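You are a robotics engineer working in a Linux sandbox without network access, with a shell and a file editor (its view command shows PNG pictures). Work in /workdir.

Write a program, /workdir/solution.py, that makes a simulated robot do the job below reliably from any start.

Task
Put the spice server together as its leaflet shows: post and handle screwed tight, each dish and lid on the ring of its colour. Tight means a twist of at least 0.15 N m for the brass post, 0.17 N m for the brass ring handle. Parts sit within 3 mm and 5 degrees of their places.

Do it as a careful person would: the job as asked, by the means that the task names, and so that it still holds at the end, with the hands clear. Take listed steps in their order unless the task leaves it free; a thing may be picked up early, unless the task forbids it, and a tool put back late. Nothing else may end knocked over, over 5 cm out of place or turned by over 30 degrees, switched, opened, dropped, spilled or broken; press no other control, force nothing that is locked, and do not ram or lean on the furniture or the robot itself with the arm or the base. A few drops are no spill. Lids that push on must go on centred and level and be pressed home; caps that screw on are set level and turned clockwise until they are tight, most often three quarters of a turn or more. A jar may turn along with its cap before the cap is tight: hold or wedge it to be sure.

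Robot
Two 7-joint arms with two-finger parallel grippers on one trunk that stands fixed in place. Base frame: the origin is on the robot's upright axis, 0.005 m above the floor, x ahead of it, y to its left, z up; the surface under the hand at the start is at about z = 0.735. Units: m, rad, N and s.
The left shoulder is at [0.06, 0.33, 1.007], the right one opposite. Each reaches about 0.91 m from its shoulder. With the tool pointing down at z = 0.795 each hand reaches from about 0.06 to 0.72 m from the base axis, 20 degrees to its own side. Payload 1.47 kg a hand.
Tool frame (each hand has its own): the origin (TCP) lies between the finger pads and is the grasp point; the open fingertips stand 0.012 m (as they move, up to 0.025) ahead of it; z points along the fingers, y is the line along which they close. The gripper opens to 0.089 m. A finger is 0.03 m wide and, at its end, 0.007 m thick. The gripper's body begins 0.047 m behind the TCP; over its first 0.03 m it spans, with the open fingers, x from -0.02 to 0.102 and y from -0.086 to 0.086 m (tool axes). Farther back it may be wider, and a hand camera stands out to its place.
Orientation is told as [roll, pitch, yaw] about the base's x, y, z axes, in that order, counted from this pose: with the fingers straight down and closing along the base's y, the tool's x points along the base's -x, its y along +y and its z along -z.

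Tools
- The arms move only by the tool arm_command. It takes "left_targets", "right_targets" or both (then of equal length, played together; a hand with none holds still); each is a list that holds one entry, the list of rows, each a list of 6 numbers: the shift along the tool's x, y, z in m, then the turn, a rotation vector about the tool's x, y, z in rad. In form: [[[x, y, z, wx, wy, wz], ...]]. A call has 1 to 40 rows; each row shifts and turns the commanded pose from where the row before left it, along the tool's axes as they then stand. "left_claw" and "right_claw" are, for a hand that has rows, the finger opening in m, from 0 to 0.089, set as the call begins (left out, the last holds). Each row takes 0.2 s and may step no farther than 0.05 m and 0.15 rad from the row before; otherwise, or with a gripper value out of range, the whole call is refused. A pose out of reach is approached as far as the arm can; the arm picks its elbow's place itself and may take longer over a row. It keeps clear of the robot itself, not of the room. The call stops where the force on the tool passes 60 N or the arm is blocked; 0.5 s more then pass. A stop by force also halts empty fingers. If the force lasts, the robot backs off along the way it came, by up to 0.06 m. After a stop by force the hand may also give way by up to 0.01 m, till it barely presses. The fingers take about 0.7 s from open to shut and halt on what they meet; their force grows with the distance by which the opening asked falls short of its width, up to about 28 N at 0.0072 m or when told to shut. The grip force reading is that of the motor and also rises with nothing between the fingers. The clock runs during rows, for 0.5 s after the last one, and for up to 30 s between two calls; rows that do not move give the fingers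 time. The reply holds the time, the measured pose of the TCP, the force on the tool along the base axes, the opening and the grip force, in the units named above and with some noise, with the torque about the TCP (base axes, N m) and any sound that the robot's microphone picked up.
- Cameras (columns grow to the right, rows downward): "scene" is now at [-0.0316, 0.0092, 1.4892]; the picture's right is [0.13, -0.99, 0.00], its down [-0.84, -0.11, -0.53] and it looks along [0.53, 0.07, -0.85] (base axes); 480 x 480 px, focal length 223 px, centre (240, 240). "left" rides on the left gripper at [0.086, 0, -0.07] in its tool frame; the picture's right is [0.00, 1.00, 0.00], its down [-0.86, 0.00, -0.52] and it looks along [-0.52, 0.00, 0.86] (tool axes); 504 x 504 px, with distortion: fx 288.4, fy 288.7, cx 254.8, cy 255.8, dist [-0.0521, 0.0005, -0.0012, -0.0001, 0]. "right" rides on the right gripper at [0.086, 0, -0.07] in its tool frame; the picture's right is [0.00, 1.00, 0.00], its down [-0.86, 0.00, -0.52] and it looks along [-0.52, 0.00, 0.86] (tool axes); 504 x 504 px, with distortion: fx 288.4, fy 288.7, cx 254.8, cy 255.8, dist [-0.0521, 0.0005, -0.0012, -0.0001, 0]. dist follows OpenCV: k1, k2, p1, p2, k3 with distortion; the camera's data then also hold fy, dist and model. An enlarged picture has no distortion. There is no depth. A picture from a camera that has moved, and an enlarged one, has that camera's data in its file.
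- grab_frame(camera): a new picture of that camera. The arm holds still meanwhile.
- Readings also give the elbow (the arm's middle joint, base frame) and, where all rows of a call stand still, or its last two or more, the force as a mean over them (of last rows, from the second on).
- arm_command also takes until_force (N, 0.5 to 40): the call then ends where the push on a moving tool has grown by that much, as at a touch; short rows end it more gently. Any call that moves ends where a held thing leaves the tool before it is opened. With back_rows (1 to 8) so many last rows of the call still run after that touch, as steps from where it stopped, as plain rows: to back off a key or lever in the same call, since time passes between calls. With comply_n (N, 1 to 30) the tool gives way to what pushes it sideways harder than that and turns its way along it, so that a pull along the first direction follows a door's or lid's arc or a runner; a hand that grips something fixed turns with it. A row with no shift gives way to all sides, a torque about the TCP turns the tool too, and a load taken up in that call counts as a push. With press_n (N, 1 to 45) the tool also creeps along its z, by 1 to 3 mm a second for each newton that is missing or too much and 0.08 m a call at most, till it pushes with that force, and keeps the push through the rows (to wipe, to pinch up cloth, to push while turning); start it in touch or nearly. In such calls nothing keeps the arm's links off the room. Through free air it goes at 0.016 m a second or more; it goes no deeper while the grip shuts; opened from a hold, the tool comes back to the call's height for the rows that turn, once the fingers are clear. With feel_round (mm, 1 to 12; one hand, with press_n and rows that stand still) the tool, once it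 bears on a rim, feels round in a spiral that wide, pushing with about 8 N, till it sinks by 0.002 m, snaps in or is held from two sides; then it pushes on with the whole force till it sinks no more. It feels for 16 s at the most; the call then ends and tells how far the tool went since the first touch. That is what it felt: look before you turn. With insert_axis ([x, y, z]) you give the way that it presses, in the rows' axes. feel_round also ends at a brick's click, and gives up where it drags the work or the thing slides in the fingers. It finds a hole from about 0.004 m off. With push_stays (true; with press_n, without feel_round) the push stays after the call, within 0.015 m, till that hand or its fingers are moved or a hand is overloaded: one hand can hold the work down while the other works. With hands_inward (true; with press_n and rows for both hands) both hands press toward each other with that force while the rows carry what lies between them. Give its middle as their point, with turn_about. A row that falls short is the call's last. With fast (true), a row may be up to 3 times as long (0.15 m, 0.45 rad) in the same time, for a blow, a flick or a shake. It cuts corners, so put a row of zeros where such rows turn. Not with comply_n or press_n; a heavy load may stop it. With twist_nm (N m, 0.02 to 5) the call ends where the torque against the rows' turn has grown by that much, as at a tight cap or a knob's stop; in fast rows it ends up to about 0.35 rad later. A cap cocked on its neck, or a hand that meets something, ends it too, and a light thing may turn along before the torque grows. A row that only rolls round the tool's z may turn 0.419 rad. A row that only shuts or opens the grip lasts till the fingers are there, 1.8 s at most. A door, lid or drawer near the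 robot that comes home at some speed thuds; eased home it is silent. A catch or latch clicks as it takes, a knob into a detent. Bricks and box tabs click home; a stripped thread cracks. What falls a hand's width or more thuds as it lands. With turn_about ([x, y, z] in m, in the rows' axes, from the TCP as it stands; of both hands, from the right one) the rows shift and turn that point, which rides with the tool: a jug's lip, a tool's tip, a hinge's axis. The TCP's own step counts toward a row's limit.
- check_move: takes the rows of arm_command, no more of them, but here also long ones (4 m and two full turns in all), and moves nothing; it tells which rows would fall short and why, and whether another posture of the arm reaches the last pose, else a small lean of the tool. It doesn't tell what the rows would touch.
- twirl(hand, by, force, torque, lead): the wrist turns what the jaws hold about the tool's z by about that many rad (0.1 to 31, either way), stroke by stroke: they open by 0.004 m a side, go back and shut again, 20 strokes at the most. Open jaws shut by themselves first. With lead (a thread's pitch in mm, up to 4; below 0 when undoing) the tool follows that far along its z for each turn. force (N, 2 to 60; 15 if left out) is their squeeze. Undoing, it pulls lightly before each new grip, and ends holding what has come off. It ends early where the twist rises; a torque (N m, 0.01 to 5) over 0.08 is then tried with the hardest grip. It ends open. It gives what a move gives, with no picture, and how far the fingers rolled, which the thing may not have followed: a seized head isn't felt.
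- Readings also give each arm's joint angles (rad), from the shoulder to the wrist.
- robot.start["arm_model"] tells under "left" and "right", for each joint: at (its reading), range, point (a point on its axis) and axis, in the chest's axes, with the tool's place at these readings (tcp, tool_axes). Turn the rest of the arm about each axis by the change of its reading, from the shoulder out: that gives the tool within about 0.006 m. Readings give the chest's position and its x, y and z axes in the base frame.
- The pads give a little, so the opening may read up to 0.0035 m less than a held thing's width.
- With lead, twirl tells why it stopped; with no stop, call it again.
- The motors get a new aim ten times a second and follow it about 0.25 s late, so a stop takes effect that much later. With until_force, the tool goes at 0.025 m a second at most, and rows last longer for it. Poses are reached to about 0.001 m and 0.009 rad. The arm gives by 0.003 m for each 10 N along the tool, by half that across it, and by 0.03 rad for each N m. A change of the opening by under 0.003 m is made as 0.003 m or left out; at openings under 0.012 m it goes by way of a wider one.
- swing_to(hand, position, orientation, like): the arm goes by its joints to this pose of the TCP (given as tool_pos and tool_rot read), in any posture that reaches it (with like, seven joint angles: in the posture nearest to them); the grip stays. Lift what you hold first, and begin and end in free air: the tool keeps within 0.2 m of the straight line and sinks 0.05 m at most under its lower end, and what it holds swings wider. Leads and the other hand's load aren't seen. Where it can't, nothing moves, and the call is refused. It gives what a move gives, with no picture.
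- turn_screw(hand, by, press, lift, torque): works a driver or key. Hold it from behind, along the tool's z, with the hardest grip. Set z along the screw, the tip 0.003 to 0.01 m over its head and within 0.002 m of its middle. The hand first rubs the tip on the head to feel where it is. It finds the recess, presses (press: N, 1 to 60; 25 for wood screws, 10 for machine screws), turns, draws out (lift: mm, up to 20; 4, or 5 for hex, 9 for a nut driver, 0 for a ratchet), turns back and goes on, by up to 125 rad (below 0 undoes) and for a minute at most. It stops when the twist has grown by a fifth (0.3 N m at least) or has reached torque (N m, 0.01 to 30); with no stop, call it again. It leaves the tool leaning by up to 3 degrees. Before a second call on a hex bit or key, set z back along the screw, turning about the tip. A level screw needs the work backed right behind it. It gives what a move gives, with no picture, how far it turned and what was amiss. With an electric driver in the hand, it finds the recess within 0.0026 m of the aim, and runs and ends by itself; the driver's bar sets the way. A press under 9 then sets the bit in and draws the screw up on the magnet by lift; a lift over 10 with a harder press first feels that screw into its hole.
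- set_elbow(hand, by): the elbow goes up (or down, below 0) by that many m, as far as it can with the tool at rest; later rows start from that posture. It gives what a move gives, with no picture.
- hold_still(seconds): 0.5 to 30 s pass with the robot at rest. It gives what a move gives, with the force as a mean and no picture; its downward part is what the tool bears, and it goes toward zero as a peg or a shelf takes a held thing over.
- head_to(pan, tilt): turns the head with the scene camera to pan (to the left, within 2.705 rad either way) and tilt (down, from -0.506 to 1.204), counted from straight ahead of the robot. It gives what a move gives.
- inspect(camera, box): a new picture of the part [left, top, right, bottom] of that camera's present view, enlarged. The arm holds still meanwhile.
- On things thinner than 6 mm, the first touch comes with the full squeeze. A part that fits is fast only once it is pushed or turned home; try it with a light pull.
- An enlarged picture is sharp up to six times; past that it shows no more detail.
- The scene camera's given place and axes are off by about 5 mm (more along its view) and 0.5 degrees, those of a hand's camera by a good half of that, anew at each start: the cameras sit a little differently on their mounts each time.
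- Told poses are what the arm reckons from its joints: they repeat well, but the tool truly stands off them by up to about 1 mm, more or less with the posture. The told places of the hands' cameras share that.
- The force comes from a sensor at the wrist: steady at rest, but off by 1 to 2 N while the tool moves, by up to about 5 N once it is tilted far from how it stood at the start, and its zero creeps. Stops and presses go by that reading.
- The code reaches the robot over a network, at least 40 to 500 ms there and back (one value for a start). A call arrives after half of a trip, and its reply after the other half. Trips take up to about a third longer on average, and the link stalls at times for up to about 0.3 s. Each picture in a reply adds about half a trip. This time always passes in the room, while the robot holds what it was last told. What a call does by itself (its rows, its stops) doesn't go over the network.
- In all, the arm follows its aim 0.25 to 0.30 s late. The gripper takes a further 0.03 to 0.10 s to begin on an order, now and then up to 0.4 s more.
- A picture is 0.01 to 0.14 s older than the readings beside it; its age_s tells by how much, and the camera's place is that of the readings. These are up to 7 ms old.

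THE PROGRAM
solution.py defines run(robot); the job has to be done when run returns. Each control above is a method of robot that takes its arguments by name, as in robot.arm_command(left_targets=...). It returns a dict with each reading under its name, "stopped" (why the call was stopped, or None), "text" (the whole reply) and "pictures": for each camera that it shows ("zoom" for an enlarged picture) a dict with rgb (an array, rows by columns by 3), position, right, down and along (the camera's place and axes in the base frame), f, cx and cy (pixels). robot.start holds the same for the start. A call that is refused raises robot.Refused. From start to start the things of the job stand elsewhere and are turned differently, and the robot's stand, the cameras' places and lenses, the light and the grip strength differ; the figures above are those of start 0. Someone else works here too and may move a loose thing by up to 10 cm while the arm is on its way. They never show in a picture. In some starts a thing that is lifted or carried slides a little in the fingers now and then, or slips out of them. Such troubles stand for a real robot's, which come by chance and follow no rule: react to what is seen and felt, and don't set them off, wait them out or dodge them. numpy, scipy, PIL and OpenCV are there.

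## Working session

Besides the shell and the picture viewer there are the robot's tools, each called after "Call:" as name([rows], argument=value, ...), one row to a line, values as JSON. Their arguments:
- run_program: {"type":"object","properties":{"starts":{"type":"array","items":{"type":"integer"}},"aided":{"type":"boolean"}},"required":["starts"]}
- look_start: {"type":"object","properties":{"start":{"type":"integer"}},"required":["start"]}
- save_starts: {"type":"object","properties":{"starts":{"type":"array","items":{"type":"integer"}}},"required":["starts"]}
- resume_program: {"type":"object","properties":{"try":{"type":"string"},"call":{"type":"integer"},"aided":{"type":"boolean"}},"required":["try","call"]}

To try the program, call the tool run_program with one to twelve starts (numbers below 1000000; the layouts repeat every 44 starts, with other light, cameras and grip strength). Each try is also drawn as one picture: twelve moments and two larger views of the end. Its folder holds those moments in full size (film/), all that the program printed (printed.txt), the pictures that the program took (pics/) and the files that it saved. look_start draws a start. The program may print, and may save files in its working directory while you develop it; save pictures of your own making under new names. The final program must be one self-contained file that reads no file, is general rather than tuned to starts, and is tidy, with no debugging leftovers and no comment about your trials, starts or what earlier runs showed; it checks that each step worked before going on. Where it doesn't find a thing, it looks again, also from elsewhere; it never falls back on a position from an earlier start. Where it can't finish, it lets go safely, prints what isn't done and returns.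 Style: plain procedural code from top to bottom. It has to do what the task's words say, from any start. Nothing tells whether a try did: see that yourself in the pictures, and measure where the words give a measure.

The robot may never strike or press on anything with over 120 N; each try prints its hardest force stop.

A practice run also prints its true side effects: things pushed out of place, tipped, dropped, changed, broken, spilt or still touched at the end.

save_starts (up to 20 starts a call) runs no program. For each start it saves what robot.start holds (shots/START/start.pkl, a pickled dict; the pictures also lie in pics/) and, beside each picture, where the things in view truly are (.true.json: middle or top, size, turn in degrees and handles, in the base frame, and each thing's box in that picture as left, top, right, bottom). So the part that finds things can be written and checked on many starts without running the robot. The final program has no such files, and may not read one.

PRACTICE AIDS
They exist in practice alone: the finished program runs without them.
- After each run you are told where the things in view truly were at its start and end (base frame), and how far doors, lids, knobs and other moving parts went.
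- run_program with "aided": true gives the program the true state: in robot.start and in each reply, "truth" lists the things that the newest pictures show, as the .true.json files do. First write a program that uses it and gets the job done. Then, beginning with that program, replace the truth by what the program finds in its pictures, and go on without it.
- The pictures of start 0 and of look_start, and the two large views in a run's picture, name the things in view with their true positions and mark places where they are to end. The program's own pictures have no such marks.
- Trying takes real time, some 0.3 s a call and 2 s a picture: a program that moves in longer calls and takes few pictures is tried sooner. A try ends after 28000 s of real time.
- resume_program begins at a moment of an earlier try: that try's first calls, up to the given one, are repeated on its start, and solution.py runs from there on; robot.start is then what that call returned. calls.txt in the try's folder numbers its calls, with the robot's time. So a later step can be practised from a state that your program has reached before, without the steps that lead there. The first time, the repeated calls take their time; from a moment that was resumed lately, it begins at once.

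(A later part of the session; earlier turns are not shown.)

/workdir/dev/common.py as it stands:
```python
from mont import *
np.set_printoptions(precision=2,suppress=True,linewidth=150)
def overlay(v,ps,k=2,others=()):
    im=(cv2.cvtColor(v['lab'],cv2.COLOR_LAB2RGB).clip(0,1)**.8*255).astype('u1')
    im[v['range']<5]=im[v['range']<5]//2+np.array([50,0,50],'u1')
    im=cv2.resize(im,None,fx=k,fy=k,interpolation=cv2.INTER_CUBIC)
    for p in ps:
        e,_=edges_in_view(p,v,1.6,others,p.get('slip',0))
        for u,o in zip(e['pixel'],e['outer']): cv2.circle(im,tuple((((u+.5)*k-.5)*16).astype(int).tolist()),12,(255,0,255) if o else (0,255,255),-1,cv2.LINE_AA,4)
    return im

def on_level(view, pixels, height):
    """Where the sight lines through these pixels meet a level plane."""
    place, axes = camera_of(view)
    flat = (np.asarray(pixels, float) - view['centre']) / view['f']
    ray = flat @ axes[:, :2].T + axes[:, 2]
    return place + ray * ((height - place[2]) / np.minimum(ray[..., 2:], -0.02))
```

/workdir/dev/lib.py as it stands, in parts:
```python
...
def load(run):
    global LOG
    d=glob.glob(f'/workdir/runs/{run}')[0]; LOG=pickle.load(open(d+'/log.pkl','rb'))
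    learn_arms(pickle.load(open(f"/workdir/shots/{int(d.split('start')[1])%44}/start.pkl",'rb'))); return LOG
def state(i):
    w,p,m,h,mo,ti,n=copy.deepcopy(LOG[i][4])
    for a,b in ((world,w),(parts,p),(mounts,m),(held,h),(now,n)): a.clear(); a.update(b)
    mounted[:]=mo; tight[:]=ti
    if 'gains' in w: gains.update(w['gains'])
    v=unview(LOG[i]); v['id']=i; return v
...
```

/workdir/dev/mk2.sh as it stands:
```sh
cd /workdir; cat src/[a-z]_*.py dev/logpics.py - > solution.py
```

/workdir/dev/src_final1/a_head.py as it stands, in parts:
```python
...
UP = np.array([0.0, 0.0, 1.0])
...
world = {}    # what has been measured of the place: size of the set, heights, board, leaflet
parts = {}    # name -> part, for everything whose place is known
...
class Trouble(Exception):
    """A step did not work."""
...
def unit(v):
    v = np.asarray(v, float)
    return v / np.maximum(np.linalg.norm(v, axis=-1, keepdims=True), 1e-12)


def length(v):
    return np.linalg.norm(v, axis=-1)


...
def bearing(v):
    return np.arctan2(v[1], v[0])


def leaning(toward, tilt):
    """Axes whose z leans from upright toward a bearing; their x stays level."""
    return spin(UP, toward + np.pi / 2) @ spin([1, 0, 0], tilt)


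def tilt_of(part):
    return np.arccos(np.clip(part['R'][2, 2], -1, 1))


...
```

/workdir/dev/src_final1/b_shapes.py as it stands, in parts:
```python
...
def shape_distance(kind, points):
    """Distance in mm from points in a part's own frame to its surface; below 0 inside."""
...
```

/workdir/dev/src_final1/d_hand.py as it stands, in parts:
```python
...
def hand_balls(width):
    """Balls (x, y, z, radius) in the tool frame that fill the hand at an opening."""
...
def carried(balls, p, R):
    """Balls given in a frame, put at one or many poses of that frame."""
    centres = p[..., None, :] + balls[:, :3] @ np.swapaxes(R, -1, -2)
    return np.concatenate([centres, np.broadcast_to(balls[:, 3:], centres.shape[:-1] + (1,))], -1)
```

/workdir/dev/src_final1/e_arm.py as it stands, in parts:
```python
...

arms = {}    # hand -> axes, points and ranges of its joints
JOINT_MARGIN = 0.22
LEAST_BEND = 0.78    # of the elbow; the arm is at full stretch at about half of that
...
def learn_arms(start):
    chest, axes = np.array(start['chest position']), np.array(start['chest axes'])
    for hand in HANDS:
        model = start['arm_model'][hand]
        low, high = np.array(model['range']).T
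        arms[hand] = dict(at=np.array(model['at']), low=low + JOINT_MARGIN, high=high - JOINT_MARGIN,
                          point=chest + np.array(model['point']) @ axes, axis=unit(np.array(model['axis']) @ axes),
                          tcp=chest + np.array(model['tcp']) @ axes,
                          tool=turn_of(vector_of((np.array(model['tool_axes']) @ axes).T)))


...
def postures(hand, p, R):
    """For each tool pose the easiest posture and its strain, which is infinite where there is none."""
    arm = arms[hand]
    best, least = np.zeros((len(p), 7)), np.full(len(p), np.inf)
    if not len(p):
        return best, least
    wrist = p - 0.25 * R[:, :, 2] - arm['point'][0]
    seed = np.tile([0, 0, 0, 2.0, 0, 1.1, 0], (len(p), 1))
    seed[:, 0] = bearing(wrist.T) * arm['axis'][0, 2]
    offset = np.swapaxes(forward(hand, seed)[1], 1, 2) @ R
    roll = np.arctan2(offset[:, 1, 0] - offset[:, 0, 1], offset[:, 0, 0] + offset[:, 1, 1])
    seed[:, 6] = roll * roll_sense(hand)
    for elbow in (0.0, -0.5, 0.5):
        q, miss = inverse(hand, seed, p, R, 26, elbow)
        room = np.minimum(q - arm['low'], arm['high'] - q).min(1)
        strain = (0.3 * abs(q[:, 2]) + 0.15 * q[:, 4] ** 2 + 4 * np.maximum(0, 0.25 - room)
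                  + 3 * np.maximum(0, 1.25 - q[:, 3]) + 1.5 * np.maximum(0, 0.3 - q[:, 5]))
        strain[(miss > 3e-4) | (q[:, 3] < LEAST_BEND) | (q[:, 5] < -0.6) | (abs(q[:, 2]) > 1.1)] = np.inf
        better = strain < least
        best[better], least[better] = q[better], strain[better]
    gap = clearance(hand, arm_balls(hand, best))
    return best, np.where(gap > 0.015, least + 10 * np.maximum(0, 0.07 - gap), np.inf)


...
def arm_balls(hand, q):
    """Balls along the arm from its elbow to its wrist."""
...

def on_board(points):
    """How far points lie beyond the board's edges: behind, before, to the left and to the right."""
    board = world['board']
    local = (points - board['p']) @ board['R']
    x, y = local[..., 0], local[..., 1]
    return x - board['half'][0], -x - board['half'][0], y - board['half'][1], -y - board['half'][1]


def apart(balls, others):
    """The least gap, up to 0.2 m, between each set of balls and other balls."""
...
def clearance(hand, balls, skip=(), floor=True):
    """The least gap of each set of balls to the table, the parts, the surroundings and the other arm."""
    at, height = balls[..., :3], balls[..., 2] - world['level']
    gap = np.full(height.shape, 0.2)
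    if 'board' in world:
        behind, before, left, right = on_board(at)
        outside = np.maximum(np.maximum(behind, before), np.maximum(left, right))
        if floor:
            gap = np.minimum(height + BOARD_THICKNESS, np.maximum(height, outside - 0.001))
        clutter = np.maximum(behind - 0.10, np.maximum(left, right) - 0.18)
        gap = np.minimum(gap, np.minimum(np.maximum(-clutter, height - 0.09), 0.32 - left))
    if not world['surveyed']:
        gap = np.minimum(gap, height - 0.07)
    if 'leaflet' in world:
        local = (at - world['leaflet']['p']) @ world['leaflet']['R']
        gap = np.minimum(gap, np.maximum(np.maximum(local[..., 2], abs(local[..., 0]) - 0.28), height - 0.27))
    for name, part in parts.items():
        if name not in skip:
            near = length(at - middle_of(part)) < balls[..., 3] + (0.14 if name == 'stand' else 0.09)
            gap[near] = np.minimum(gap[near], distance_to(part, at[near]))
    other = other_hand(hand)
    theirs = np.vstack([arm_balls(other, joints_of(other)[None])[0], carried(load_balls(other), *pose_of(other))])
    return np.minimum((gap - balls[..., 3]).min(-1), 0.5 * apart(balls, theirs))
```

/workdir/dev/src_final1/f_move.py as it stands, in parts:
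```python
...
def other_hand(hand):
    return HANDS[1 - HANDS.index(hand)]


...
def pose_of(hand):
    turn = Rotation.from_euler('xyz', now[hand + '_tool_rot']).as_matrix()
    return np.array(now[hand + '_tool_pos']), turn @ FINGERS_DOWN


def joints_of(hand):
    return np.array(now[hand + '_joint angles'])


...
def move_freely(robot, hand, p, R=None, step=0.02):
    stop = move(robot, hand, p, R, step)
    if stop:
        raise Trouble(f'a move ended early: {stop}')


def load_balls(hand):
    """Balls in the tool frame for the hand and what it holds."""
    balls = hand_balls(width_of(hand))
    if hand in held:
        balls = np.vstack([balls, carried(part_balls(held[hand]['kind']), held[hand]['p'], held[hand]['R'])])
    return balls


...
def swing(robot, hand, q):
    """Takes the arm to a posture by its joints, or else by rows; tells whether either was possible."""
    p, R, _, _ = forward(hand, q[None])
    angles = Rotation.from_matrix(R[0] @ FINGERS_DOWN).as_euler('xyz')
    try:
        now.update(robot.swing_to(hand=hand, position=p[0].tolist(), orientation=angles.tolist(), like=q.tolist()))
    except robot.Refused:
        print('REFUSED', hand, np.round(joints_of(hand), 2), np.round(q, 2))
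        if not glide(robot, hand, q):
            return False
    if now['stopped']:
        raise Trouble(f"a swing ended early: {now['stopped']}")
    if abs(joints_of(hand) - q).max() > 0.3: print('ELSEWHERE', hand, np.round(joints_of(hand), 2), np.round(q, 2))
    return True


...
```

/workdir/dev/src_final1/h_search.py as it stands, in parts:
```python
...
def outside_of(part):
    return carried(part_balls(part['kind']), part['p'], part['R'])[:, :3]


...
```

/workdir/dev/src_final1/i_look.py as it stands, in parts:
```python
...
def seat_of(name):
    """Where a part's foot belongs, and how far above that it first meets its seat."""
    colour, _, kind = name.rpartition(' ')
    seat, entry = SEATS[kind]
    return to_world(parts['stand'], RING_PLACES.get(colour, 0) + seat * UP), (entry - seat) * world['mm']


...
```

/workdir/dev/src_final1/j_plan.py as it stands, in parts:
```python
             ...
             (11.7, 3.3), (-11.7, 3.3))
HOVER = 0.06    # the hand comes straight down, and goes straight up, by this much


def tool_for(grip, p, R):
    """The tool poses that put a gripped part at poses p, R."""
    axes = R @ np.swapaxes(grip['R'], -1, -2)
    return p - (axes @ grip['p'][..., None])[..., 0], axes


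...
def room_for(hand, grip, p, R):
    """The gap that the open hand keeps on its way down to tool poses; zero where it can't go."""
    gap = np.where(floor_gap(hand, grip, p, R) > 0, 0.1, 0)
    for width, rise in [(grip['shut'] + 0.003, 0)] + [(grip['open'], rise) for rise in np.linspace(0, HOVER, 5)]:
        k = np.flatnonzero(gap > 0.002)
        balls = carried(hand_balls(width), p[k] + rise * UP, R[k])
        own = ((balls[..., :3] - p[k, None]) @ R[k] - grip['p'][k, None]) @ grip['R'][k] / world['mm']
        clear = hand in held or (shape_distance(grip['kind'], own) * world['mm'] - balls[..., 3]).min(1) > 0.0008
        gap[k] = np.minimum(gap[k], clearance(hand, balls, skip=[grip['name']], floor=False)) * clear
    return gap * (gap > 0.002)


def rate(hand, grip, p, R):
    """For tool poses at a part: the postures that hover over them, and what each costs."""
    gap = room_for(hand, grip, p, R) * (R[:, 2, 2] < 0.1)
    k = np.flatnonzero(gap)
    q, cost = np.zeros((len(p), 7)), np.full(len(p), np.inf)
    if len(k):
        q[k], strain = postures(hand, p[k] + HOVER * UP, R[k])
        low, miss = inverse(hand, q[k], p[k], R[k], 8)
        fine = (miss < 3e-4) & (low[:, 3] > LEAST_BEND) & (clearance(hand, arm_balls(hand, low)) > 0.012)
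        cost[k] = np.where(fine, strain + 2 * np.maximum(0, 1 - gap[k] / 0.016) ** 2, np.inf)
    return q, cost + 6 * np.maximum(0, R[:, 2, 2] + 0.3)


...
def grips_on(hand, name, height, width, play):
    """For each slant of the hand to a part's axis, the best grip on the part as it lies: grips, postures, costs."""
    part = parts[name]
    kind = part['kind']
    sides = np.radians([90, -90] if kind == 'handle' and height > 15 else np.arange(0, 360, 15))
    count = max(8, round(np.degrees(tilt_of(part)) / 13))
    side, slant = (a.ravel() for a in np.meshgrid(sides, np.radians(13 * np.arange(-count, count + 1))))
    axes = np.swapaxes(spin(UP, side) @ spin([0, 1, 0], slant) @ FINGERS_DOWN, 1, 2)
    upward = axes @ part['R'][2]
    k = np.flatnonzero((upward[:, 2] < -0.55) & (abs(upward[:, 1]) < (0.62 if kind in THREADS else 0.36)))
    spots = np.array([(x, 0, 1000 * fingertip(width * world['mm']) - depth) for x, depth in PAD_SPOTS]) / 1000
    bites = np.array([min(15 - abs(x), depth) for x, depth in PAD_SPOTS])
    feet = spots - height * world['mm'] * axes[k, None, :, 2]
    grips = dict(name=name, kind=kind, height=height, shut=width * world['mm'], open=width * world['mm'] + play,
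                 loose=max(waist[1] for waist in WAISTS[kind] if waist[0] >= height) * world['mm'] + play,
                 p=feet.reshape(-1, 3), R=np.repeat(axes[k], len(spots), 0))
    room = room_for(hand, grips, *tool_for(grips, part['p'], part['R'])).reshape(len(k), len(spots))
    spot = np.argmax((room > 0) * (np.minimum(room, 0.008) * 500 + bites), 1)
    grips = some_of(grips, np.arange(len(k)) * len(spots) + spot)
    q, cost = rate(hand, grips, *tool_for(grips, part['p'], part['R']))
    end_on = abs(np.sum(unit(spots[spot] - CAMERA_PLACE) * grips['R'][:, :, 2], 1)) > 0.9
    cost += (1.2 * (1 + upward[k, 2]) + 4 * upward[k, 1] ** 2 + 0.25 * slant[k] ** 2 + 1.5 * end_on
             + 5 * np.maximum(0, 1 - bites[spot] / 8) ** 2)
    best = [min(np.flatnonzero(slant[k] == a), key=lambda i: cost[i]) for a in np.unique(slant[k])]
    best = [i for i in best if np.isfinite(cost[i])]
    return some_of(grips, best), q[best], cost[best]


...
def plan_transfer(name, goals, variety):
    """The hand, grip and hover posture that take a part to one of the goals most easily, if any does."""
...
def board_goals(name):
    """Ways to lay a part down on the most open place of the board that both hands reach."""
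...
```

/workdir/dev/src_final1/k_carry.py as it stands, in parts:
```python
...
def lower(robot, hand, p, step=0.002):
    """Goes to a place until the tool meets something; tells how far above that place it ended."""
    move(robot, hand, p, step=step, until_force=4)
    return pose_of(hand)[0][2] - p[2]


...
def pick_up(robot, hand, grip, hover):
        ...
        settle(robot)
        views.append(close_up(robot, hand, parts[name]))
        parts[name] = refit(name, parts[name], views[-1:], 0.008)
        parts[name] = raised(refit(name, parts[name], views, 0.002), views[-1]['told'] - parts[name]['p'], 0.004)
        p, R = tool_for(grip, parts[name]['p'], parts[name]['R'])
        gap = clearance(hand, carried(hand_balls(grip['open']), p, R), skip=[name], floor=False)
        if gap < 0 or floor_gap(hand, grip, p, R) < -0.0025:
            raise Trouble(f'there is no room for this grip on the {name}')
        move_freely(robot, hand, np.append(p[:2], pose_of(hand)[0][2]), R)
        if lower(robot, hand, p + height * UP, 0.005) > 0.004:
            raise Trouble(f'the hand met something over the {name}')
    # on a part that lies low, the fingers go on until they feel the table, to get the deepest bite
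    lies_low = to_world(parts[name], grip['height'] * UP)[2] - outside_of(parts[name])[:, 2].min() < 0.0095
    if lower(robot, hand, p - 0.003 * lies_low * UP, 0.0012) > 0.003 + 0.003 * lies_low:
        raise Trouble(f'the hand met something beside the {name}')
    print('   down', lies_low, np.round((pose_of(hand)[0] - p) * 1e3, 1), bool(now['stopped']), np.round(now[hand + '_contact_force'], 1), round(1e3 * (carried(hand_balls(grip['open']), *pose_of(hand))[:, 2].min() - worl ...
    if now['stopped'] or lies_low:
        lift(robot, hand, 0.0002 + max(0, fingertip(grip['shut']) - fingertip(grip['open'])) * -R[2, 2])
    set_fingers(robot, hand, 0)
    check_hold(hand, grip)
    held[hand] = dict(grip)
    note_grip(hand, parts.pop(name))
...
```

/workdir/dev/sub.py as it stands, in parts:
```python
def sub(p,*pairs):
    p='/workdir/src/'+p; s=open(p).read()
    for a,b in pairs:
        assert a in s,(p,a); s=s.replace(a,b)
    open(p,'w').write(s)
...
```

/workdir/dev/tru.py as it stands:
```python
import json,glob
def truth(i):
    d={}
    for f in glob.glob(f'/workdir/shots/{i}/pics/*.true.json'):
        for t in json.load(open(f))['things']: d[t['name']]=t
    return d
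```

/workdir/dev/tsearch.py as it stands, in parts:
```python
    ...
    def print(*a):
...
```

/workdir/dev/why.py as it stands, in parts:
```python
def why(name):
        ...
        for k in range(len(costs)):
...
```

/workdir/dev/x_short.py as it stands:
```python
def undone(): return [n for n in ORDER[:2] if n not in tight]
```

View /tmp/m.png

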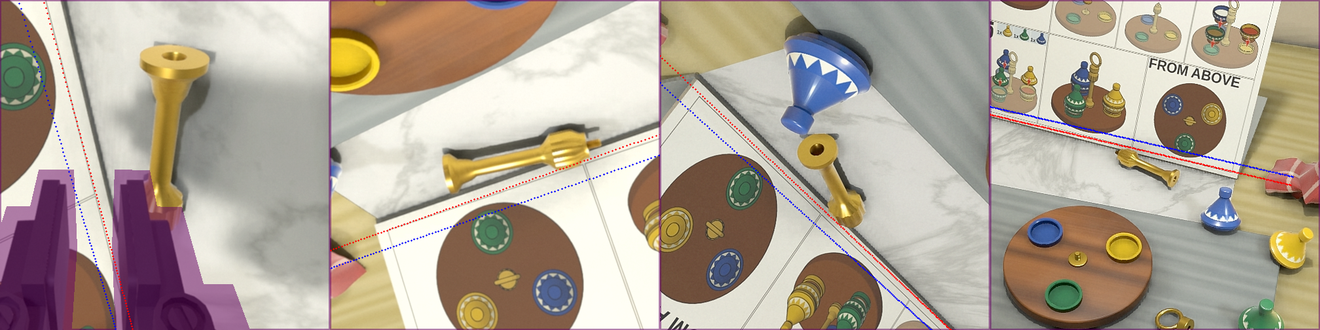

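```bash
cd /workdir; cat > /tmp/e.py <<'E'
exec(open('dev/sub.py').read())
sub('e_arm.py',
("""arms = {}    # hand -> axes, points and ranges of its joints
""","""arms = {}    # hand -> axes, points and ranges of its joints, and postures that it failed to reach
"""),
("""arms[hand] = dict(at=np.array(model['at']), low=low + JOINT_MARGIN, high=high - JOINT_MARGIN,
""","""arms[hand] = dict(at=np.array(model['at']), low=low + JOINT_MARGIN, high=high - JOINT_MARGIN, barred=[],
"""),
("""        better = strain < least
""","""        for barred in arm['barred']:
            strain[abs(q - barred)[:, :4].max(1) < 0.2] = np.inf
        better = strain < least
"""),
('''def on_board(points):''','''def arm_as_it_stands(hand):
    """Balls for a whole arm: its column, its shoulder, its links, its hand and what that holds."""
    shoulder, links = arms[hand]['point'][0], arm_balls(hand, joints_of(hand)[None])[0]
    column = np.linspace([*shoulder - 0.24 * UP, 0.07], [*shoulder, 0.085], 4)
    return np.vstack([column, (column[-1] + links[0]) / 2, links, carried(load_balls(hand), *pose_of(hand))])


def on_board(points):'''),
("""        outside = np.maximum(np.maximum(behind, before), np.maximum(left, right))
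""","""        beside = np.maximum(left, right)
        outside = np.maximum(np.maximum(behind, before), beside)
"""),
("""np.maximum(behind - 0.10, np.maximum(left, right) - 0.18)""","""np.maximum(np.minimum(behind - 0.10, beside + 0.12), beside - 0.18)"""),
("""np.maximum(np.maximum(local[..., 2], abs(local[..., 0]) - 0.28), height - 0.27))""","""np.max([local[..., 2] - 0.004, abs(local[..., 0]) - 0.28, height - 0.27], 0))"""),
("""    other = other_hand(hand)
    theirs = np.vstack([arm_balls(other, joints_of(other)[None])[0], carried(load_balls(other), *pose_of(other))])
    return np.minimum((gap - balls[..., 3]).min(-1), 0.5 * apart(balls, theirs))
""","""    return np.minimum((gap - balls[..., 3]).min(-1), 0.5 * apart(balls, arm_as_it_stands(other_hand(hand))))
"""))
sub('f_move.py',
("""    if abs(joints_of(hand) - q).max() > 0.3: print('ELSEWHERE', hand, np.round(joints_of(hand), 2), np.round(q, 2))
""","""    if abs(joints_of(hand) - q).max() > 0.3 or length(pose_of(hand)[0] - p[0]) > 0.005: print('ELSEWHERE', hand, np.round(joints_of(hand), 2), np.round(q, 2), length(pose_of(hand)[0] - p[0]))
    if length(pose_of(hand)[0] - p[0]) > 0.012:
        arms[hand]['barred'].append(q)
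        raise Trouble('the arm fell short of its goal')
"""))
sub('j_plan.py',
("""HOVER = 0.06    # the hand comes straight down, and goes straight up, by this much
""",'''HOVER = 0.06    # the hand comes down in a straight line, and goes straight up, by this much


def way_in(R):
    """The line, per unit of height, along which a hand with axes R comes down without crossing its own gap."""
    way = UP - R[..., 2:, 1] * R[..., 1]
    return way / way[..., 2:]
'''),
("""The gap that the open hand keeps on its way down to tool poses; zero where it can't go.""","""The gap that the hand keeps on its way down to tool poses and up again; zero where it can't go."""),
("""    for width, rise in [(grip['shut'] + 0.003, 0)] + [(grip['open'], rise) for rise in np.linspace(0, HOVER, 5)]:
        k = np.flatnonzero(gap > 0.002)
        balls = carried(hand_balls(width), p[k] + rise * UP, R[k])
        own = ((balls[..., :3] - p[k, None]) @ R[k] - grip['p'][k, None]) @ grip['R'][k] / world['mm']
        clear = hand in held or (shape_distance(grip['kind'], own) * world['mm'] - balls[..., 3]).min(1) > 0.0008
        gap[k] = np.minimum(gap[k], clearance(hand, balls, skip=[grip['name']], floor=False)) * clear
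""","""    stages = [(grip['shut'] + 0.003, 0, lifted) for lifted in (0, HOVER / 2)]
    for width, above, lifted in stages + [(grip['open'], share * HOVER, 0) for share in (0, 0.12, 0.3, 0.6, 1)]:
        k = np.flatnonzero(gap > 0.002)
        balls = carried(hand_balls(width), p[k] + above * way_in(R[k]), R[k])
        own = ((balls[..., :3] - p[k, None]) @ R[k] - grip['p'][k, None]) @ grip['R'][k] / world['mm']
        clear = hand in held or (shape_distance(grip['kind'], own) * world['mm'] - balls[..., 3]).min(1) > 0.0008
        gap[k] = np.minimum(gap[k], clearance(hand, balls + [0, 0, lifted, 0], [grip['name']], floor=False)) * clear
"""),
("postures(hand, p[k] + HOVER * UP, R[k])","postures(hand, p[k] + HOVER * way_in(R[k]), R[k])"),
("""    count = max(8, round(np.degrees(tilt_of(part)) / 13))
    side, slant = (a.ravel() for a in np.meshgrid(sides, np.radians(13 * np.arange(-count, count + 1))))
""","""    side, slant = (a.ravel() for a in np.meshgrid(sides, np.radians(np.arange(-169, 170, 13))))
"""))
sub('k_carry.py',
("""        move_freely(robot, hand, np.append(p[:2], pose_of(hand)[0][2]), R)
        if lower(robot, hand, p + height * UP, 0.005) > 0.004:""","""        move_freely(robot, hand, p + (pose_of(hand)[0] - p)[2] * way_in(R), R)
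        if lower(robot, hand, p + height * way_in(R), 0.005) > 0.004:"""),
("p - 0.003 * lies_low * UP, 0.0012)","p - 0.003 * lies_low * way_in(R), 0.0012)"))
E
python3 /tmp/e.py; cat src/l_screw.py; cat > /tmp/a.py <<'E'
exec(open('/workdir/dev/lib.py').read()); exec(open('/workdir/dev/why.py').read())
for r,i,j in (('039_start1007',44,43),('039_start1007',55,55),('039_start1010',41,40)):
    load(r); state(i); post=parts['post']; state(j); parts['post']=post; world['surveyed']=True
    t=time.time()
    for goals in ([(seat_of('post')[0],0,0)],board_goals('post')):
        pl=plan_transfer('post',goals,0)
        if pl: p,R=tool_for(pl[1],post['p'],post['R']); print(np.round(R[:,2],2),np.round(R[:,1],2),np.round(pl[2],2))
    print(time.time()-t); why('post')
E
python3 /tmp/a.py
```

```text
# ---------------------------------------------------------------- screwing

QUARTER = np.pi / 2
TURNING_GRIPS = {'post': (83, 25.6), 'handle': (33, 38.2)}    # height and greatest width in mm
SNUG = 0.07    # N m; from this twist on the strokes are slow


def turning_pose(name, start, angle):
    """The tool's pose, with the fingers round a screwed part, at an angle clockwise from its start axes."""
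    height, width = TURNING_GRIPS[name]
    R = spin(-UP, angle) @ start
    return parts[name]['p'] + height * world['mm'] * UP - (fingertip(width * world['mm']) - 0.010) * R[..., 2], R


def plan_strokes(name):
    """The hand, its start axes, the angles and the hover postures for a stroke round a part.

    Where its reach is short the hand leans, and makes short strokes.
    """
    lead = THREADS[name][0] * world['mm'] / (2 * np.pi)
    job = dict(name=name, lead=lead, to_go=(parts[name]['p'] - seat_of(name)[0])[2] / lead,
               open=TURNING_GRIPS[name][1] * world['mm'] + 0.02)
    least = np.inf
    for lean, hand in product((0, 0.15, 0.3, 0.45, 0.6, 0.8), HANDS):
        away = heading(bearing(parts[name]['p'] - arms[hand]['point'][0]))
        rolls = (0, np.pi) if lean else np.arange(24) * np.pi / 12
        p, R = turning_pose(name, np.array([aimed(np.sin(lean) * away - np.cos(lean) * UP, roll) for roll in rolls]), 0)
        middles, strain = postures(hand, p + 0.045 * UP, R)
        k = np.argmin(strain + abs(middles[:, 6]))
        angles = np.linspace(-1, 1, 41) * (1.15 if lean else 2.45)
        p, R = turning_pose(name, R[k], angles)
        high, miss = inverse(hand, middles[k] + np.outer(angles, np.eye(7)[6]) * roll_sense(hand), p + 0.045 * UP, R)
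        cost = strain[k] + 3 * max(0, 1.25 - high[:, 3].min()) + 2 * lean + 5 * (lean > 0)
        if (cost < least and miss.max() < 3e-4 and high[:, 3].min() > LEAST_BEND
                and clearance(hand, carried(hand_balls(job['open']), p, R), ['post', name]).min() > 0.012
                and clearance(hand, arm_balls(hand, high)).min() > 0.02):
            least = cost
            job.update(hand=hand, start=R[0], angles=angles - angles[0], hovers=high)
    if 'hand' not in job:
        raise Trouble(f'the {name} is too far away to be turned')
    return job


def pin_stand(robot, job):
    """Presses the free hand's shut fingers onto the stand's rim, clear of the strokes; tells whether there was room."""
    other, hand = job['hand'], other_hand(job['hand'])
    swept = np.hstack([carried(hand_balls(job['open']), *forward(other, job['hovers'])[:2]),
                       arm_balls(other, job['hovers'])])
    swept = swept[swept[..., 3] > 0] - [0, 0, 0.045, 0]
    poses = [(heading(toward), aimed(-np.sin(tilt) * heading(toward + askew) - np.cos(tilt) * UP, roll))
             for toward, askew, tilt, roll in product(np.arange(24) * np.pi / 12, (-0.5, 0, 0.5), (0.65, 0.8, 0.95),
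                                                      (-QUARTER, QUARTER))]
    outward, R = map(np.array, zip(*poses))
    p = parts['stand']['p'] + (85 * outward + 25 * UP) * world['mm'] - fingertip(0) * R[:, :, 2]
    q, strain = postures(hand, p + 0.04 * UP, R)
    balls = np.hstack([carried(hand_balls(0), p, R), arm_balls(hand, q)])
    room = np.minimum(clearance(hand, balls, ['stand']), 0.5 * apart(balls, swept))
    cost = np.where(room > 0.011, strain - 100 * np.minimum(room, 0.022), np.inf)
    k = np.argmin(cost)
    print('  pin', hand, cost[k], room[k], np.round(R[k, :, 2], 2), np.round(outward[k], 2))
    if not np.isfinite(cost[k]):
        return False
    set_fingers(robot, hand, 0)
    travel(robot, hand, q[k])
    if not 0.001 < lower(robot, hand, p[k] - 0.007 * UP, 0.003) < 0.02:
        raise Trouble("the fingers did not meet the stand's rim")
    down = unit(-UP - 0.25 * heading(bearing(p[k] - arms[hand]['point'][0])))    # a loaded arm shoves outward
    command(robot, hand, np.zeros((8, 6)), press_n=11, insert_axis=(down @ R[k]).tolist(), push_stays=True)
    print('  pinned', np.round((pose_of(hand)[0] - p[k]) * 1e3, 1), now[hand + '_contact_force'], now['stopped'])
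    return True


def grip_angle(job):
    """The least angle at which the pads lie flat on the part; if that leaves no stroke, on the ring's edges."""
    angle = bearing(job['start'][:, 1]) - bearing(parts[job['name']]['R'][:, 1])
    angle %= np.pi if job['name'] == 'handle' else np.pi / 6
    return angle - QUARTER * (angle > job['angles'][-1] - 0.6)


def take_hold(robot, job):
    """Brings the open fingers round a part on its stud."""
    name, hand = job['name'], job['hand']
    set_fingers(robot, hand, job['open'])
    travel(robot, hand, job['hovers'][np.argmin(abs(job['angles'] - QUARTER))])
    settle(robot)
    parts[name] = refit(name, parts[name], [close_up(robot, hand, parts[name])], 0.005)
    p, R = turning_pose(name, job['start'], grip_angle(job))
    move_freely(robot, hand, p + 0.042 * UP, R, 0.005)
    if lower(robot, hand, p, 0.004) > 0.003:
        raise Trouble(f'the hand met something over the {name}')


def angle_reached(job):
    """How far the tool has turned clockwise from its start axes."""
    middle = job['angles'].mean()
    return middle - bearing(spin(UP, middle) @ pose_of(job['hand'])[1] @ job['start'][0])


def turn_round(robot, job, by, pace, **options):
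    """Turns the tool round a part's axis, clockwise along its thread; tells whether the twist stopped it."""
    name, hand = job['name'], job['hand']
    p, R = turning_pose(name, job['start'], angle_reached(job))
    count = int(np.clip(np.ceil(abs(by) / pace), 1, 40))
    step, arm = by / count, p - parts[name]['p']
    shift = spin(-UP, step) @ arm - arm - max(step, 0) * job['lead'] * UP
    stop = command(robot, hand, [[*shift @ R, *(-step * UP) @ R]] * count, **options)
    print('     turn', round(by, 2), options, stop, np.round(now[hand + '_wrist_torque'], 3), np.round(now[hand + '_contact_force'], 1), width_of(hand), np.round(pose_of(hand)[0] * 1e3, 1), joints_of(hand)[6], np.round(now[other_hand(hand) + '_contact_force'], 1))
    if stop and 'torque' not in stop:
        raise Trouble(f'a turn round the {name} ended early: {stop}')
    return bool(stop)


def stroke(robot, job, slowly, **press):
    """Turns the open hand back, grips the part, turns it and lets go; tells the twist that the part bore."""
    name, hand, wanted = job['name'], job['hand'], THREADS[job['name']][1]
    angle = grip_angle(job)
    if abs(angle - angle_reached(job)) > 0.3:
        turn_round(robot, job, angle - angle_reached(job), 0.145)
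    move_freely(robot, hand, *turning_pose(name, job['start'], angle), 0.003)
    idle = twist_of(hand)
    set_fingers(robot, hand, 0)
    if width_of(hand) < 0.002:
        raise Trouble(f'the {name} is not between the fingers')
    if slowly:
        stopped = turn_round(robot, job, 0.6, 0.015, twist_nm=wanted, **press)
        for _ in range(6 * stopped):    # the wrist unwinds at a stop, so it is wound up again for a steady reading
            turn_round(robot, job, 0.006, 0.01, **press)
            if twist_of(hand) - idle >= wanted:
                break
    else:
        move_freely(robot, hand, pose_of(hand)[0] - 0.001 * UP)    # a light push, lest the stand be lifted
        stopped = turn_round(robot, job, job['angles'][-1] - angle, 0.14, twist_nm=SNUG)
    twist, gone = max(twist_of(hand) - idle, SNUG * stopped), angle_reached(job) - angle
    set_fingers(robot, hand, job['open'])
    sink = np.clip(job['to_go'], 0, abs(gone)) * job['lead']
    parts[name].update(p=parts[name]['p'] - sink * UP, R=spin(-UP, gone) @ parts[name]['R'])
    job['to_go'] -= max(gone, 1.5 * (slowly or stopped))
    print('    turned', round(job['to_go'], 2), round(gone, 3), round(twist, 2))
    return twist


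def look_at_screwed(robot, name):
    """Lifts the hands off, and measures how high the part stands over its seat."""
    for hand in upper_first():
        if length(pose_of(hand)[0] - parts['stand']['p']) < 0.2:
            lift(robot, hand, 0.045)
    park_both(robot)
    settle(robot)
    views, axes = stand_views(robot), parts[name]['R']
    locate_stand(robot, views, 0.01)
    parts[name] = refit(name, dict(parts[name], R=axes), tied(views, parts['stand']), 0.005)
    print('   screwed', np.round((parts[name]['p'] - seat_of(name)[0]) * 1e3, 1))
    if not in_place(name):
        raise Trouble(f'the {name} is not on its thread')
    return (parts[name]['p'] - seat_of(name)[0])[2]


def screw_tight(robot, name):
    """Runs a part down its thread, then turns it until it bears more than the twist asked for.

    For that the other hand keeps the stand from turning along; where it has no room, the strokes press down.
    Where the pads slip round the post first, the rest of its twist reaches it through the handle.
    """
    park_both(robot)
    job, twist = plan_strokes(name), 0
    print('  strokes', job['hand'], job['angles'][-1], np.arccos(-job['start'][2, 2]), job['to_go'])
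    if job['to_go'] > 9:
        take_hold(robot, job)
        while job['to_go'] > 9 and twist < SNUG:
            twist = stroke(robot, job, False)
        look_at_screwed(robot, name)
    elif job['to_go'] < 4:
        twist = SNUG
    press = {} if pin_stand(robot, job) else dict(press_n=14)
    take_hold(robot, job)
    while twist < THREADS[name][1] and job['to_go'] > (-12 if name == 'post' else -22):
        twist = stroke(robot, job, twist >= SNUG, **press)
    if look_at_screwed(robot, name) > 0.0018 or (name == 'handle' and twist < THREADS[name][1]):
        raise Trouble(f'the {name} does not get tight')
    tight.append(name)


  plan post left 2.32 78.0 (12, 26)
[ 0.12 -0.31 -0.94] [ 0.85 -0.46  0.26] [0.32 0.74 0.   1.43 0.38 0.78 1.13]
  plan post left 1.58 -78.0 (12, 26)
[ 0.12 -0.31 -0.94] [-0.85  0.46 -0.26] [ 0.32  0.74  0.    1.43  0.38  0.78 -2.01]
4.04465126991272
post tilt 90.7 low -12.2 [0.7  0.02 0.76] stand [0.54 0.13 0.76] mm 0.0009364323624929312
  49 left -104(0,8):2.3+inf -91(-9,6):1.4+inf -78(-9,6):1.3+inf -65(-10,4):2.1+inf -52(-11,4):2.5+0.1 52(11,4):4.2+0.1 65(10,4):3.6+0.2 78(9,6):1.3+0.8 91(9,6):1.4+inf 104(-0,8):2.3+inf 130(-11,4):3.2+inf
  49 right 130(-11,4):3.5+inf
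  83 left -117(10,4):4.3+inf -104(10,4):2.4+inf -91(9,6):1.6+inf -78(-10,4):2.1+inf -65(-11,4):2.1+0.1 78(10,4):2.8+0.7 91(9,6):1.4+2.3 104(-10,4):2.4+inf 117(-10,4):2.8+inf 130(-12,3):3.7+inf 143(-12,3):4.2+inf
  83 right -117(10,4):4.4+inf 117(-10,4):2.8+inf 130(-12,3):3.9+inf 143(-12,3):4.7+inf
  32 left -104(9,6):1.7+inf -91(9,6):1.4+inf -52(-10,4):2.3+0.6 52(10,4):3.8+0.6 91(-9,6):1.4+inf 104(-9,6):1.7+inf 117(-10,4):2.8+inf 130(-11,4):3.2+inf
  32 right -104(9,6):2.0+inf 104(-9,6):1.8+inf 117(-10,4):2.7+inf 130(-11,4):3.6+inf
  plan post left 2.32 78.0 (12, 26)
[ 0.12 -0.31 -0.94] [ 0.86 -0.44  0.26] [0.32 0.79 0.   1.34 0.36 0.82 1.17]
  plan post left 1.59 -78.0 (12, 26)
[ 0.12 -0.31 -0.94] [-0.86  0.44 -0.26] [ 0.32  0.79  0.    1.34  0.36  0.82 -1.97]
2.82747483253479
post tilt 90.7 low -12.2 [0.71 0.02 0.76] stand [0.54 0.13 0.76] mm 0.0009364323624929312
  49 left -91(-9,6):1.4+inf -78(-9,6):1.3+inf -65(-10,4):2.3+inf -52(-11,4):3.7+0.1 65(10,4):3.8+0.1 78(9,6):1.3+0.8 91(9,6):1.4+inf
  49 right
  83 left -117(10,4):5.1+inf -104(10,4):3.7+inf -91(-9,6):2.6+inf -78(-10,4):3.1+inf -65(-11,4):3.8+0.1 78(10,4):3.1+0.7 91(9,6):2.6+2.3 104(-10,4):3.7+inf 117(-10,4):3.6+inf 130(-12,3):4.6+inf
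  83 right -117(10,4):5.4+inf 117(-10,4):3.9+inf 130(-12,3):4.6+inf
  32 left -104(9,6):1.7+inf -91(9,6):1.4+inf -52(-10,4):3.1+0.6 52(10,4):5.4+0.6 91(-9,6):1.4+inf 104(-9,6):1.7+inf 117(-12,3):4.5+inf
  32 right -104(9,6):2.2+inf 104(-9,6):2.0+inf 117(-12,3):4.5+inf
  plan post right 4.71 91.0 (26, 40)
[ 0.02  0.28 -0.96] [-0.36  0.9   0.26] [ 1.3   0.52  0.    1.86  0.12  0.48 -2.31]
  plan post left 3.92 -130.0 (26, 40)
[-0.5  -0.18 -0.85] [ 0.34 -0.94 -0.  ] [-0.03 -0.31 -0.    2.82  0.18  1.18  0.21]
7.636797904968262
post tilt 98.0 low -11.0 [0.3  0.33 0.76] stand [0.48 0.15 0.74] mm 0.0010146962437057286
  49 left -130(11,4):5.0+inf
  49 right
  83 left -130(6,8):3.5+inf 130(-10,4):3.1+inf 143(-12,3):4.2+inf
  83 right -91(9,6):1.9+inf 91(-9,6):2.1+2.4 130(-10,4):4.2+inf
  32 left -130(11,4):5.5+inf -117(9,6):3.7+inf 117(-9,6):2.3+inf
  32 right
```

```bash
cd /workdir; cat > /tmp/a.py <<'E'
exec(open('/workdir/dev/lib.py').read()); exec(open('/workdir/dev/why.py').read())
load('039_start1007')
for gap in (0.015,0.008,0.003,0.0):
    state(55); post=parts['post']; world['surveyed']=True; L=world['leaflet']
    post['R']=leaning(bearing(-L['R'][:,0]),np.radians(90.7))
    d=((outside_of(post)-L['p'])@L['R'])[:,2].min()
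    post['p']=post['p']-(d-gap)*unit(L['R'][:,2]*[1,1,0])/np.cos(np.radians(20))
    for goals in ([(seat_of('post')[0],0,0)],board_goals('post')):
        pl=plan_transfer('post',goals,0)
E
python3 /tmp/a.py; sh dev/mk2.sh < dev/x_short.py
```

```text
  plan post left 4.52 78.0 (12, 26)
  plan post left 3.71 -78.0 (12, 26)
  plan post left 7.32 -52.0 (12, 17)
  plan post left 6.67 -91.0 (12, 17)
  plan post None inf None None
  plan post None inf None None
  plan post None inf None None
  plan post None inf None None
```

Call:
run_program(starts=[1007,1010,2063,2066])

```text
start 1007: the program ran to its end; ended at 717 s after 364 calls; force stops 0; side effects: none; picture: runs/042_start1007/film.png
truly, at the start (base frame, m): round cedar stand middle [0.539, 0.128, 0.774], turned -98.0 degrees; blue salt dish middle [0.362, 0.158, 0.773], turned -29.0 degrees; small blue cone lid middle [0.649, -0.05, 0.779], turned -102.0 degrees; green cumin dish middle [0.381, 0.263, 0.773], turned -173.0 degrees; small green cone lid middle [0.474, -0.102, 0.783], turned 157.0 degrees; yellow paprika dish middle [0.641, 0.356, 0.773], turned -11.0 degrees; small yellow cone lid middle [0.596, -0.145, 0.78], turned -167.0 degrees; brass post middle [0.722, 0.069, 0.76], turned 153.0 degrees; brass ring handle middle [0.468, 0.003, 0.766], turned 148.0 degrees; grey wooden board middle [0.497, 0.134, 0.752], turned -98.0 degrees; crank knob middle [0.571, -0.37, 0.764], turned -98.0 degrees; red napkin middle [0.72, -0.214, 0.772], its own corners [[0.778, -0.128, 0.748], [0.701, -0.181, 0.747], [0.691, -0.324, 0.747], [0.778, -0.181, 0.747]], 17% lying open
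truly, at the end (base frame, m): round cedar stand middle [0.538, 0.131, 0.774], turned -101.0 degrees; blue salt dish middle [0.362, 0.158, 0.773], turned -29.0 degrees; small blue cone lid middle [0.651, -0.05, 0.779], turned -103.0 degrees; green cumin dish middle [0.381, 0.264, 0.773], turned -173.0 degrees; small green cone lid middle [0.474, -0.102, 0.783], turned 157.0 degrees; yellow paprika dish middle [0.641, 0.356, 0.773], turned -11.0 degrees; small yellow cone lid middle [0.596, -0.146, 0.779], turned -166.0 degrees; brass post middle [0.538, 0.131, 0.83], turned 164.0 degrees; brass ring handle middle [0.538, 0.131, 0.896], turned 97.0 degrees; grey wooden board middle [0.497, 0.134, 0.752], turned -98.0 degrees; crank knob middle [0.571, -0.37, 0.764], turned -98.0 degrees
The spice server is put together.
real 831 cpu 77 pics 117

start 1010: the program ran to its end; ended at 596 s after 331 calls; force stops 0; side effects: none; picture: runs/042_start1010/film.png
truly, at the start (base frame, m): round cedar stand middle [0.478, 0.15, 0.76], turned -81.0 degrees; blue salt dish middle [0.445, 0.426, 0.747], turned -78.0 degrees; small blue cone lid middle [0.563, -0.103, 0.764], turned 71.0 degrees; green cumin dish middle [0.546, 0.359, 0.759], turned -5.0 degrees; small green cone lid middle [0.429, -0.025, 0.77], turned -38.0 degrees; yellow paprika dish middle [0.418, 0.323, 0.759], turned 34.0 degrees; small yellow cone lid middle [0.336, -0.095, 0.764], turned 106.0 degrees; brass post middle [0.25, 0.308, 0.75], turned 117.0 degrees; brass ring handle middle [0.312, 0.028, 0.751], turned 136.0 degrees; grey wooden board middle [0.412, 0.163, 0.737], turned -91.0 degrees; red napkin middle [0.677, -0.152, 0.755], its own corners [[0.721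, -0.058, 0.732], [0.653, -0.123, 0.731], [0.666, -0.265, 0.731], [0.73, -0.11, 0.731]], 17% lying open; crank knob middle [0.555, -0.331, 0.748], turned -88.0 degrees; spice server leaflet middle [0.732, 0.192, 0.863], turned -84.0 degrees; hopper cover middle [0.66, -0.323, 0.74], turned -88.0 degrees; mill drawer middle [0.56, -0.425, 0.747], turned -88.0 degrees
truly, at the end (base frame, m): round cedar stand middle [0.478, 0.149, 0.76], turned -85.0 degrees; blue salt dish middle [0.445, 0.426, 0.747], turned -78.0 degrees; small blue cone lid middle [0.564, -0.104, 0.764], turned 71.0 degrees; green cumin dish middle [0.546, 0.36, 0.759], turned -5.0 degrees; small green cone lid middle [0.429, -0.025, 0.77], turned -38.0 degrees; yellow paprika dish middle [0.418, 0.324, 0.759], turned 34.0 degrees; small yellow cone lid middle [0.336, -0.096, 0.764], turned 105.0 degrees; brass post middle [0.478, 0.149, 0.821], turned -110.0 degrees; brass ring handle middle [0.478, 0.149, 0.893], turned 21.0 degrees; grey wooden board middle [0.413, 0.164, 0.737], turned -91.0 degrees; crank knob middle [0.555, -0.331, 0.748], turned -88.0 degrees
The spice server is put together.
real 710 cpu 78 pics 102

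start 2063: the program ran to its end; ended at 619 s after 359 calls; force stops 0; side effects: none; picture: runs/042_start2063/film.png
truly, at the start (base frame, m): round cedar stand middle [0.539, 0.128, 0.774], turned -98.0 degrees; blue salt dish middle [0.362, 0.158, 0.773], turned -29.0 degrees; small blue cone lid middle [0.648, -0.049, 0.779], turned -100.0 degrees; green cumin dish middle [0.381, 0.263, 0.773], turned -173.0 degrees; small green cone lid middle [0.474, -0.102, 0.783], turned 157.0 degrees; yellow paprika dish middle [0.641, 0.356, 0.773], turned -11.0 degrees; small yellow cone lid middle [0.596, -0.145, 0.78], turned -166.0 degrees; brass post middle [0.687, 0.087, 0.759], turned -34.0 degrees; brass ring handle middle [0.468, 0.003, 0.766], turned 148.0 degrees; crank knob middle [0.571, -0.37, 0.764], turned -98.0 degrees; grey wooden board middle [0.497, 0.134, 0.752], turned -98.0 degrees; hopper cover middle [0.675, -0.379, 0.756], turned -98.0 degrees; mill drawer middle [0.56, -0.465, 0.765], turned -98.0 degrees; red napkin middle [0.72, -0.214, 0.772], its own corners [[0.778, -0.128, 0.748], [0.701, -0.181, 0.747], [0.691, -0.324, 0.747], [0.778, -0.181, 0.747]], 17% lying open; grinding ring middle [0.682, -0.481, 0.757], turned -98.0 degrees; spindle sleeve middle [0.769, -0.397, 0.767], turned -98.0 degrees
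truly, at the end (base frame, m): round cedar stand middle [0.53, 0.128, 0.774], turned -113.0 degrees; blue salt dish middle [0.362, 0.158, 0.773], turned -29.0 degrees; small blue cone lid middle [0.65, -0.049, 0.779], turned -100.0 degrees; green cumin dish middle [0.381, 0.264, 0.773], turned -173.0 degrees; small green cone lid middle [0.474, -0.102, 0.783], turned 157.0 degrees; yellow paprika dish middle [0.641, 0.356, 0.773], turned -11.0 degrees; small yellow cone lid middle [0.596, -0.146, 0.779], turned -165.0 degrees; brass post middle [0.53, 0.128, 0.83], turned -30.0 degrees; brass ring handle middle [0.53, 0.128, 0.896], turned 70.0 degrees; grey wooden board middle [0.497, 0.134, 0.752], turned -98.0 degrees; crank knob middle [0.571, -0.37, 0.764], turned -98.0 degrees
Looking again: a move ended early: stopped in row 6 (left hand): the held thing left the tool; the commanded p
The spice server is put together.
real 768 cpu 84 pics 116

start 2066: the program ran to its end; ended at 635 s after 353 calls; force stops 0; side effects: none; picture: runs/042_start2066/film.png
truly, at the start (base frame, m): round cedar stand middle [0.478, 0.15, 0.76], turned -81.0 degrees; blue salt dish middle [0.445, 0.423, 0.747], turned -80.0 degrees; small blue cone lid middle [0.562, -0.094, 0.765], turned 73.0 degrees; green cumin dish middle [0.546, 0.359, 0.759], turned -5.0 degrees; small green cone lid middle [0.429, -0.025, 0.77], turned -38.0 degrees; yellow paprika dish middle [0.418, 0.323, 0.759], turned 34.0 degrees; small yellow cone lid middle [0.336, -0.087, 0.766], turned 101.0 degrees; brass post middle [0.236, 0.308, 0.749], turned 134.0 degrees; brass ring handle middle [0.312, 0.028, 0.751], turned 136.0 degrees; grey wooden board middle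 [0.412, 0.163, 0.737], turned -91.0 degrees; spice server leaflet middle [0.732, 0.192, 0.863], turned -84.0 degrees; crank knob middle [0.555, -0.331, 0.748], turned -88.0 degrees; red napkin middle [0.677, -0.152, 0.755], its own corners [[0.721, -0.058, 0.732], [0.653, -0.123, 0.731], [0.666, -0.265, 0.731], [0.73, -0.11, 0.731]], 17% lying open; hopper cover middle [0.66, -0.323, 0.74], turned -88.0 degrees; mill drawer middle [0.56, -0.425, 0.747], turned -88.0 degrees
truly, at the end (base frame, m): round cedar stand middle [0.477, 0.151, 0.76], turned -80.0 degrees; blue salt dish middle [0.445, 0.423, 0.747], turned -80.0 degrees; small blue cone lid middle [0.563, -0.094, 0.765], turned 73.0 degrees; green cumin dish middle [0.546, 0.36, 0.759], turned -5.0 degrees; small green cone lid middle [0.43, -0.024, 0.77], turned -38.0 degrees; yellow paprika dish middle [0.418, 0.324, 0.759], turned 34.0 degrees; small yellow cone lid middle [0.337, -0.088, 0.765], turned 99.0 degrees; brass post middle [0.477, 0.151, 0.821], turned -151.0 degrees; brass ring handle middle [0.477, 0.151, 0.893], turned 10.0 degrees; grey wooden board middle [0.413, 0.164, 0.737], turned -91.0 degrees; crank knob middle [0.555, -0.331, 0.748], turned -88.0 degrees
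The spice server is put together.
real 785 cpu 92 pics 108
```

```bash
cd /workdir; for s in 1007 1010 2063 2066; do echo "== $s"; grep "plan\|down\|Looking\|ELSEW\|REFUSED\|screwed\|SOUND\|width\| pin " runs/042_start$s/log.txt | cut -c1-150; done
```

```text
== 1007
  plan post left 2.32 78.0 (12, 26)
   down False [1. 1. 1.] False [ 0.   0.  -0.4] -10.7
   screwed [ 0.  -0.   1.8]
  pin right -1.5927543070122339 0.016979992723210498 [-0.36  0.62 -0.7 ] [ 0.5  -0.87  0.  ]
   screwed [ 0.  -0.1  0.1]
  plan handle None inf None None
  plan handle left 1.96 -104.0 (22, 36)
   down False [ 0.3  0.1 -0.2] False [-0.2  0.1 -0.2] 1.4
  plan handle left 6.06 91.0 (36, 50)
   down True [ 0.5 -0.1 -1.7] True [-0.4 -0.2 -0.2] -1.1
   screwed [-0.2 -0.2  1.3]
  pin right -1.8403855950195767 0.019158650818158374 [-0.3   0.52 -0.8 ] [ 0.5  -0.87  0.  ]
   screwed [-0.1 -0.3  0.1]
== 1010
  plan post right 4.69 91.0 (26, 40)
   down False [ 0.3 -0.3  1.4] False [-0.2 -0.2  0.1] -10.7
   screwed [0.1 0.  0.2]
  pin right -1.7739410356584264 0.018963810660311727 [-0.36  0.62 -0.7 ] [ 0.5  -0.87  0.  ]
   screwed [ 0.  -0.1  0.3]
  plan handle left 4.8 91.0 (39, 53)
   down True [-0.1 -0.3 -1.9] False [0.3 1.  3.4] -0.9
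REFUSED left [ 0.74 -0.17  0.02  2.2   0.24  1.23  1.47] [-0.2   0.46  0.    1.99  1.21  1.87 -2.49]
   screwed [-0.1 -0.   1.4]
  pin right -2.045937741095765 0.02114246875903747 [-0.42  0.44 -0.8 ] [ 0.26 -0.97  0.  ]
   screwed [ 0.   0.  -0.1]
== 2063
  plan post left 1.98 78.0 (12, 26)
   down False [-0.4  0.9  0. ] False [-0.1 -0.1  0.3] -11.3
   screwed [ 0.1 -0.1  1.8]
  pin right -1.5930769814218948 0.016977388255809862 [-0.36  0.62 -0.7 ] [ 0.5  -0.87  0.  ]
   screwed [0.1 0.  0.2]
  plan handle left 2.97 -78.0 (36, 50)
   down True [-0.2  0.  -1.9] False [-0.5 -0.1  0.4] -0.5
Looking again: a move ended early: stopped in row 6 (left hand): the held thing left the tool; the commanded pose is now the measured one.
  plan handle left 4.45 -78.0 (36, 50)
   down True [ 0.3  0.2 -1.6] False [-0.1 -0.1  0.2] -0.8
   screwed [-0.2 -0.   1.3]
  pin right -1.8566267972324173 0.01915604635527135 [-0.42  0.44 -0.8 ] [ 0.26 -0.97  0.  ]
   screwed [-0.1  0.  -0. ]
== 2066
  plan post None inf None None
  plan post left 4.27 117.0 (14, 28)
   down False [-0.3 -0.3  0.4] False [0.4 0.1 0.2] 2.8
  plan post right 1.61 -52.0 (26, 40)
   down False [0.6 0.7 0.4] False [-0.6 -0.5  1.3] 1.5
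   screwed [0.1 0.1 1.8]
  pin right -1.8057129650558676 0.01909618420537052 [-0.5   0.52 -0.7 ] [ 0.26 -0.97  0.  ]
   screwed [0.1 0.  0.2]
  plan handle left 2.27 -65.0 (39, 53)
   down True [ 0.5  0.1 -2. ] False [1.3 0.4 0.1] 0.1
   screwed [-0.3  0.   1.7]
  pin right -2.0588460842171097 0.0212748423036091 [-0.42  0.44 -0.8 ] [ 0.26 -0.97  0.  ]
   screwed [-0.3  0.   0.1]
```

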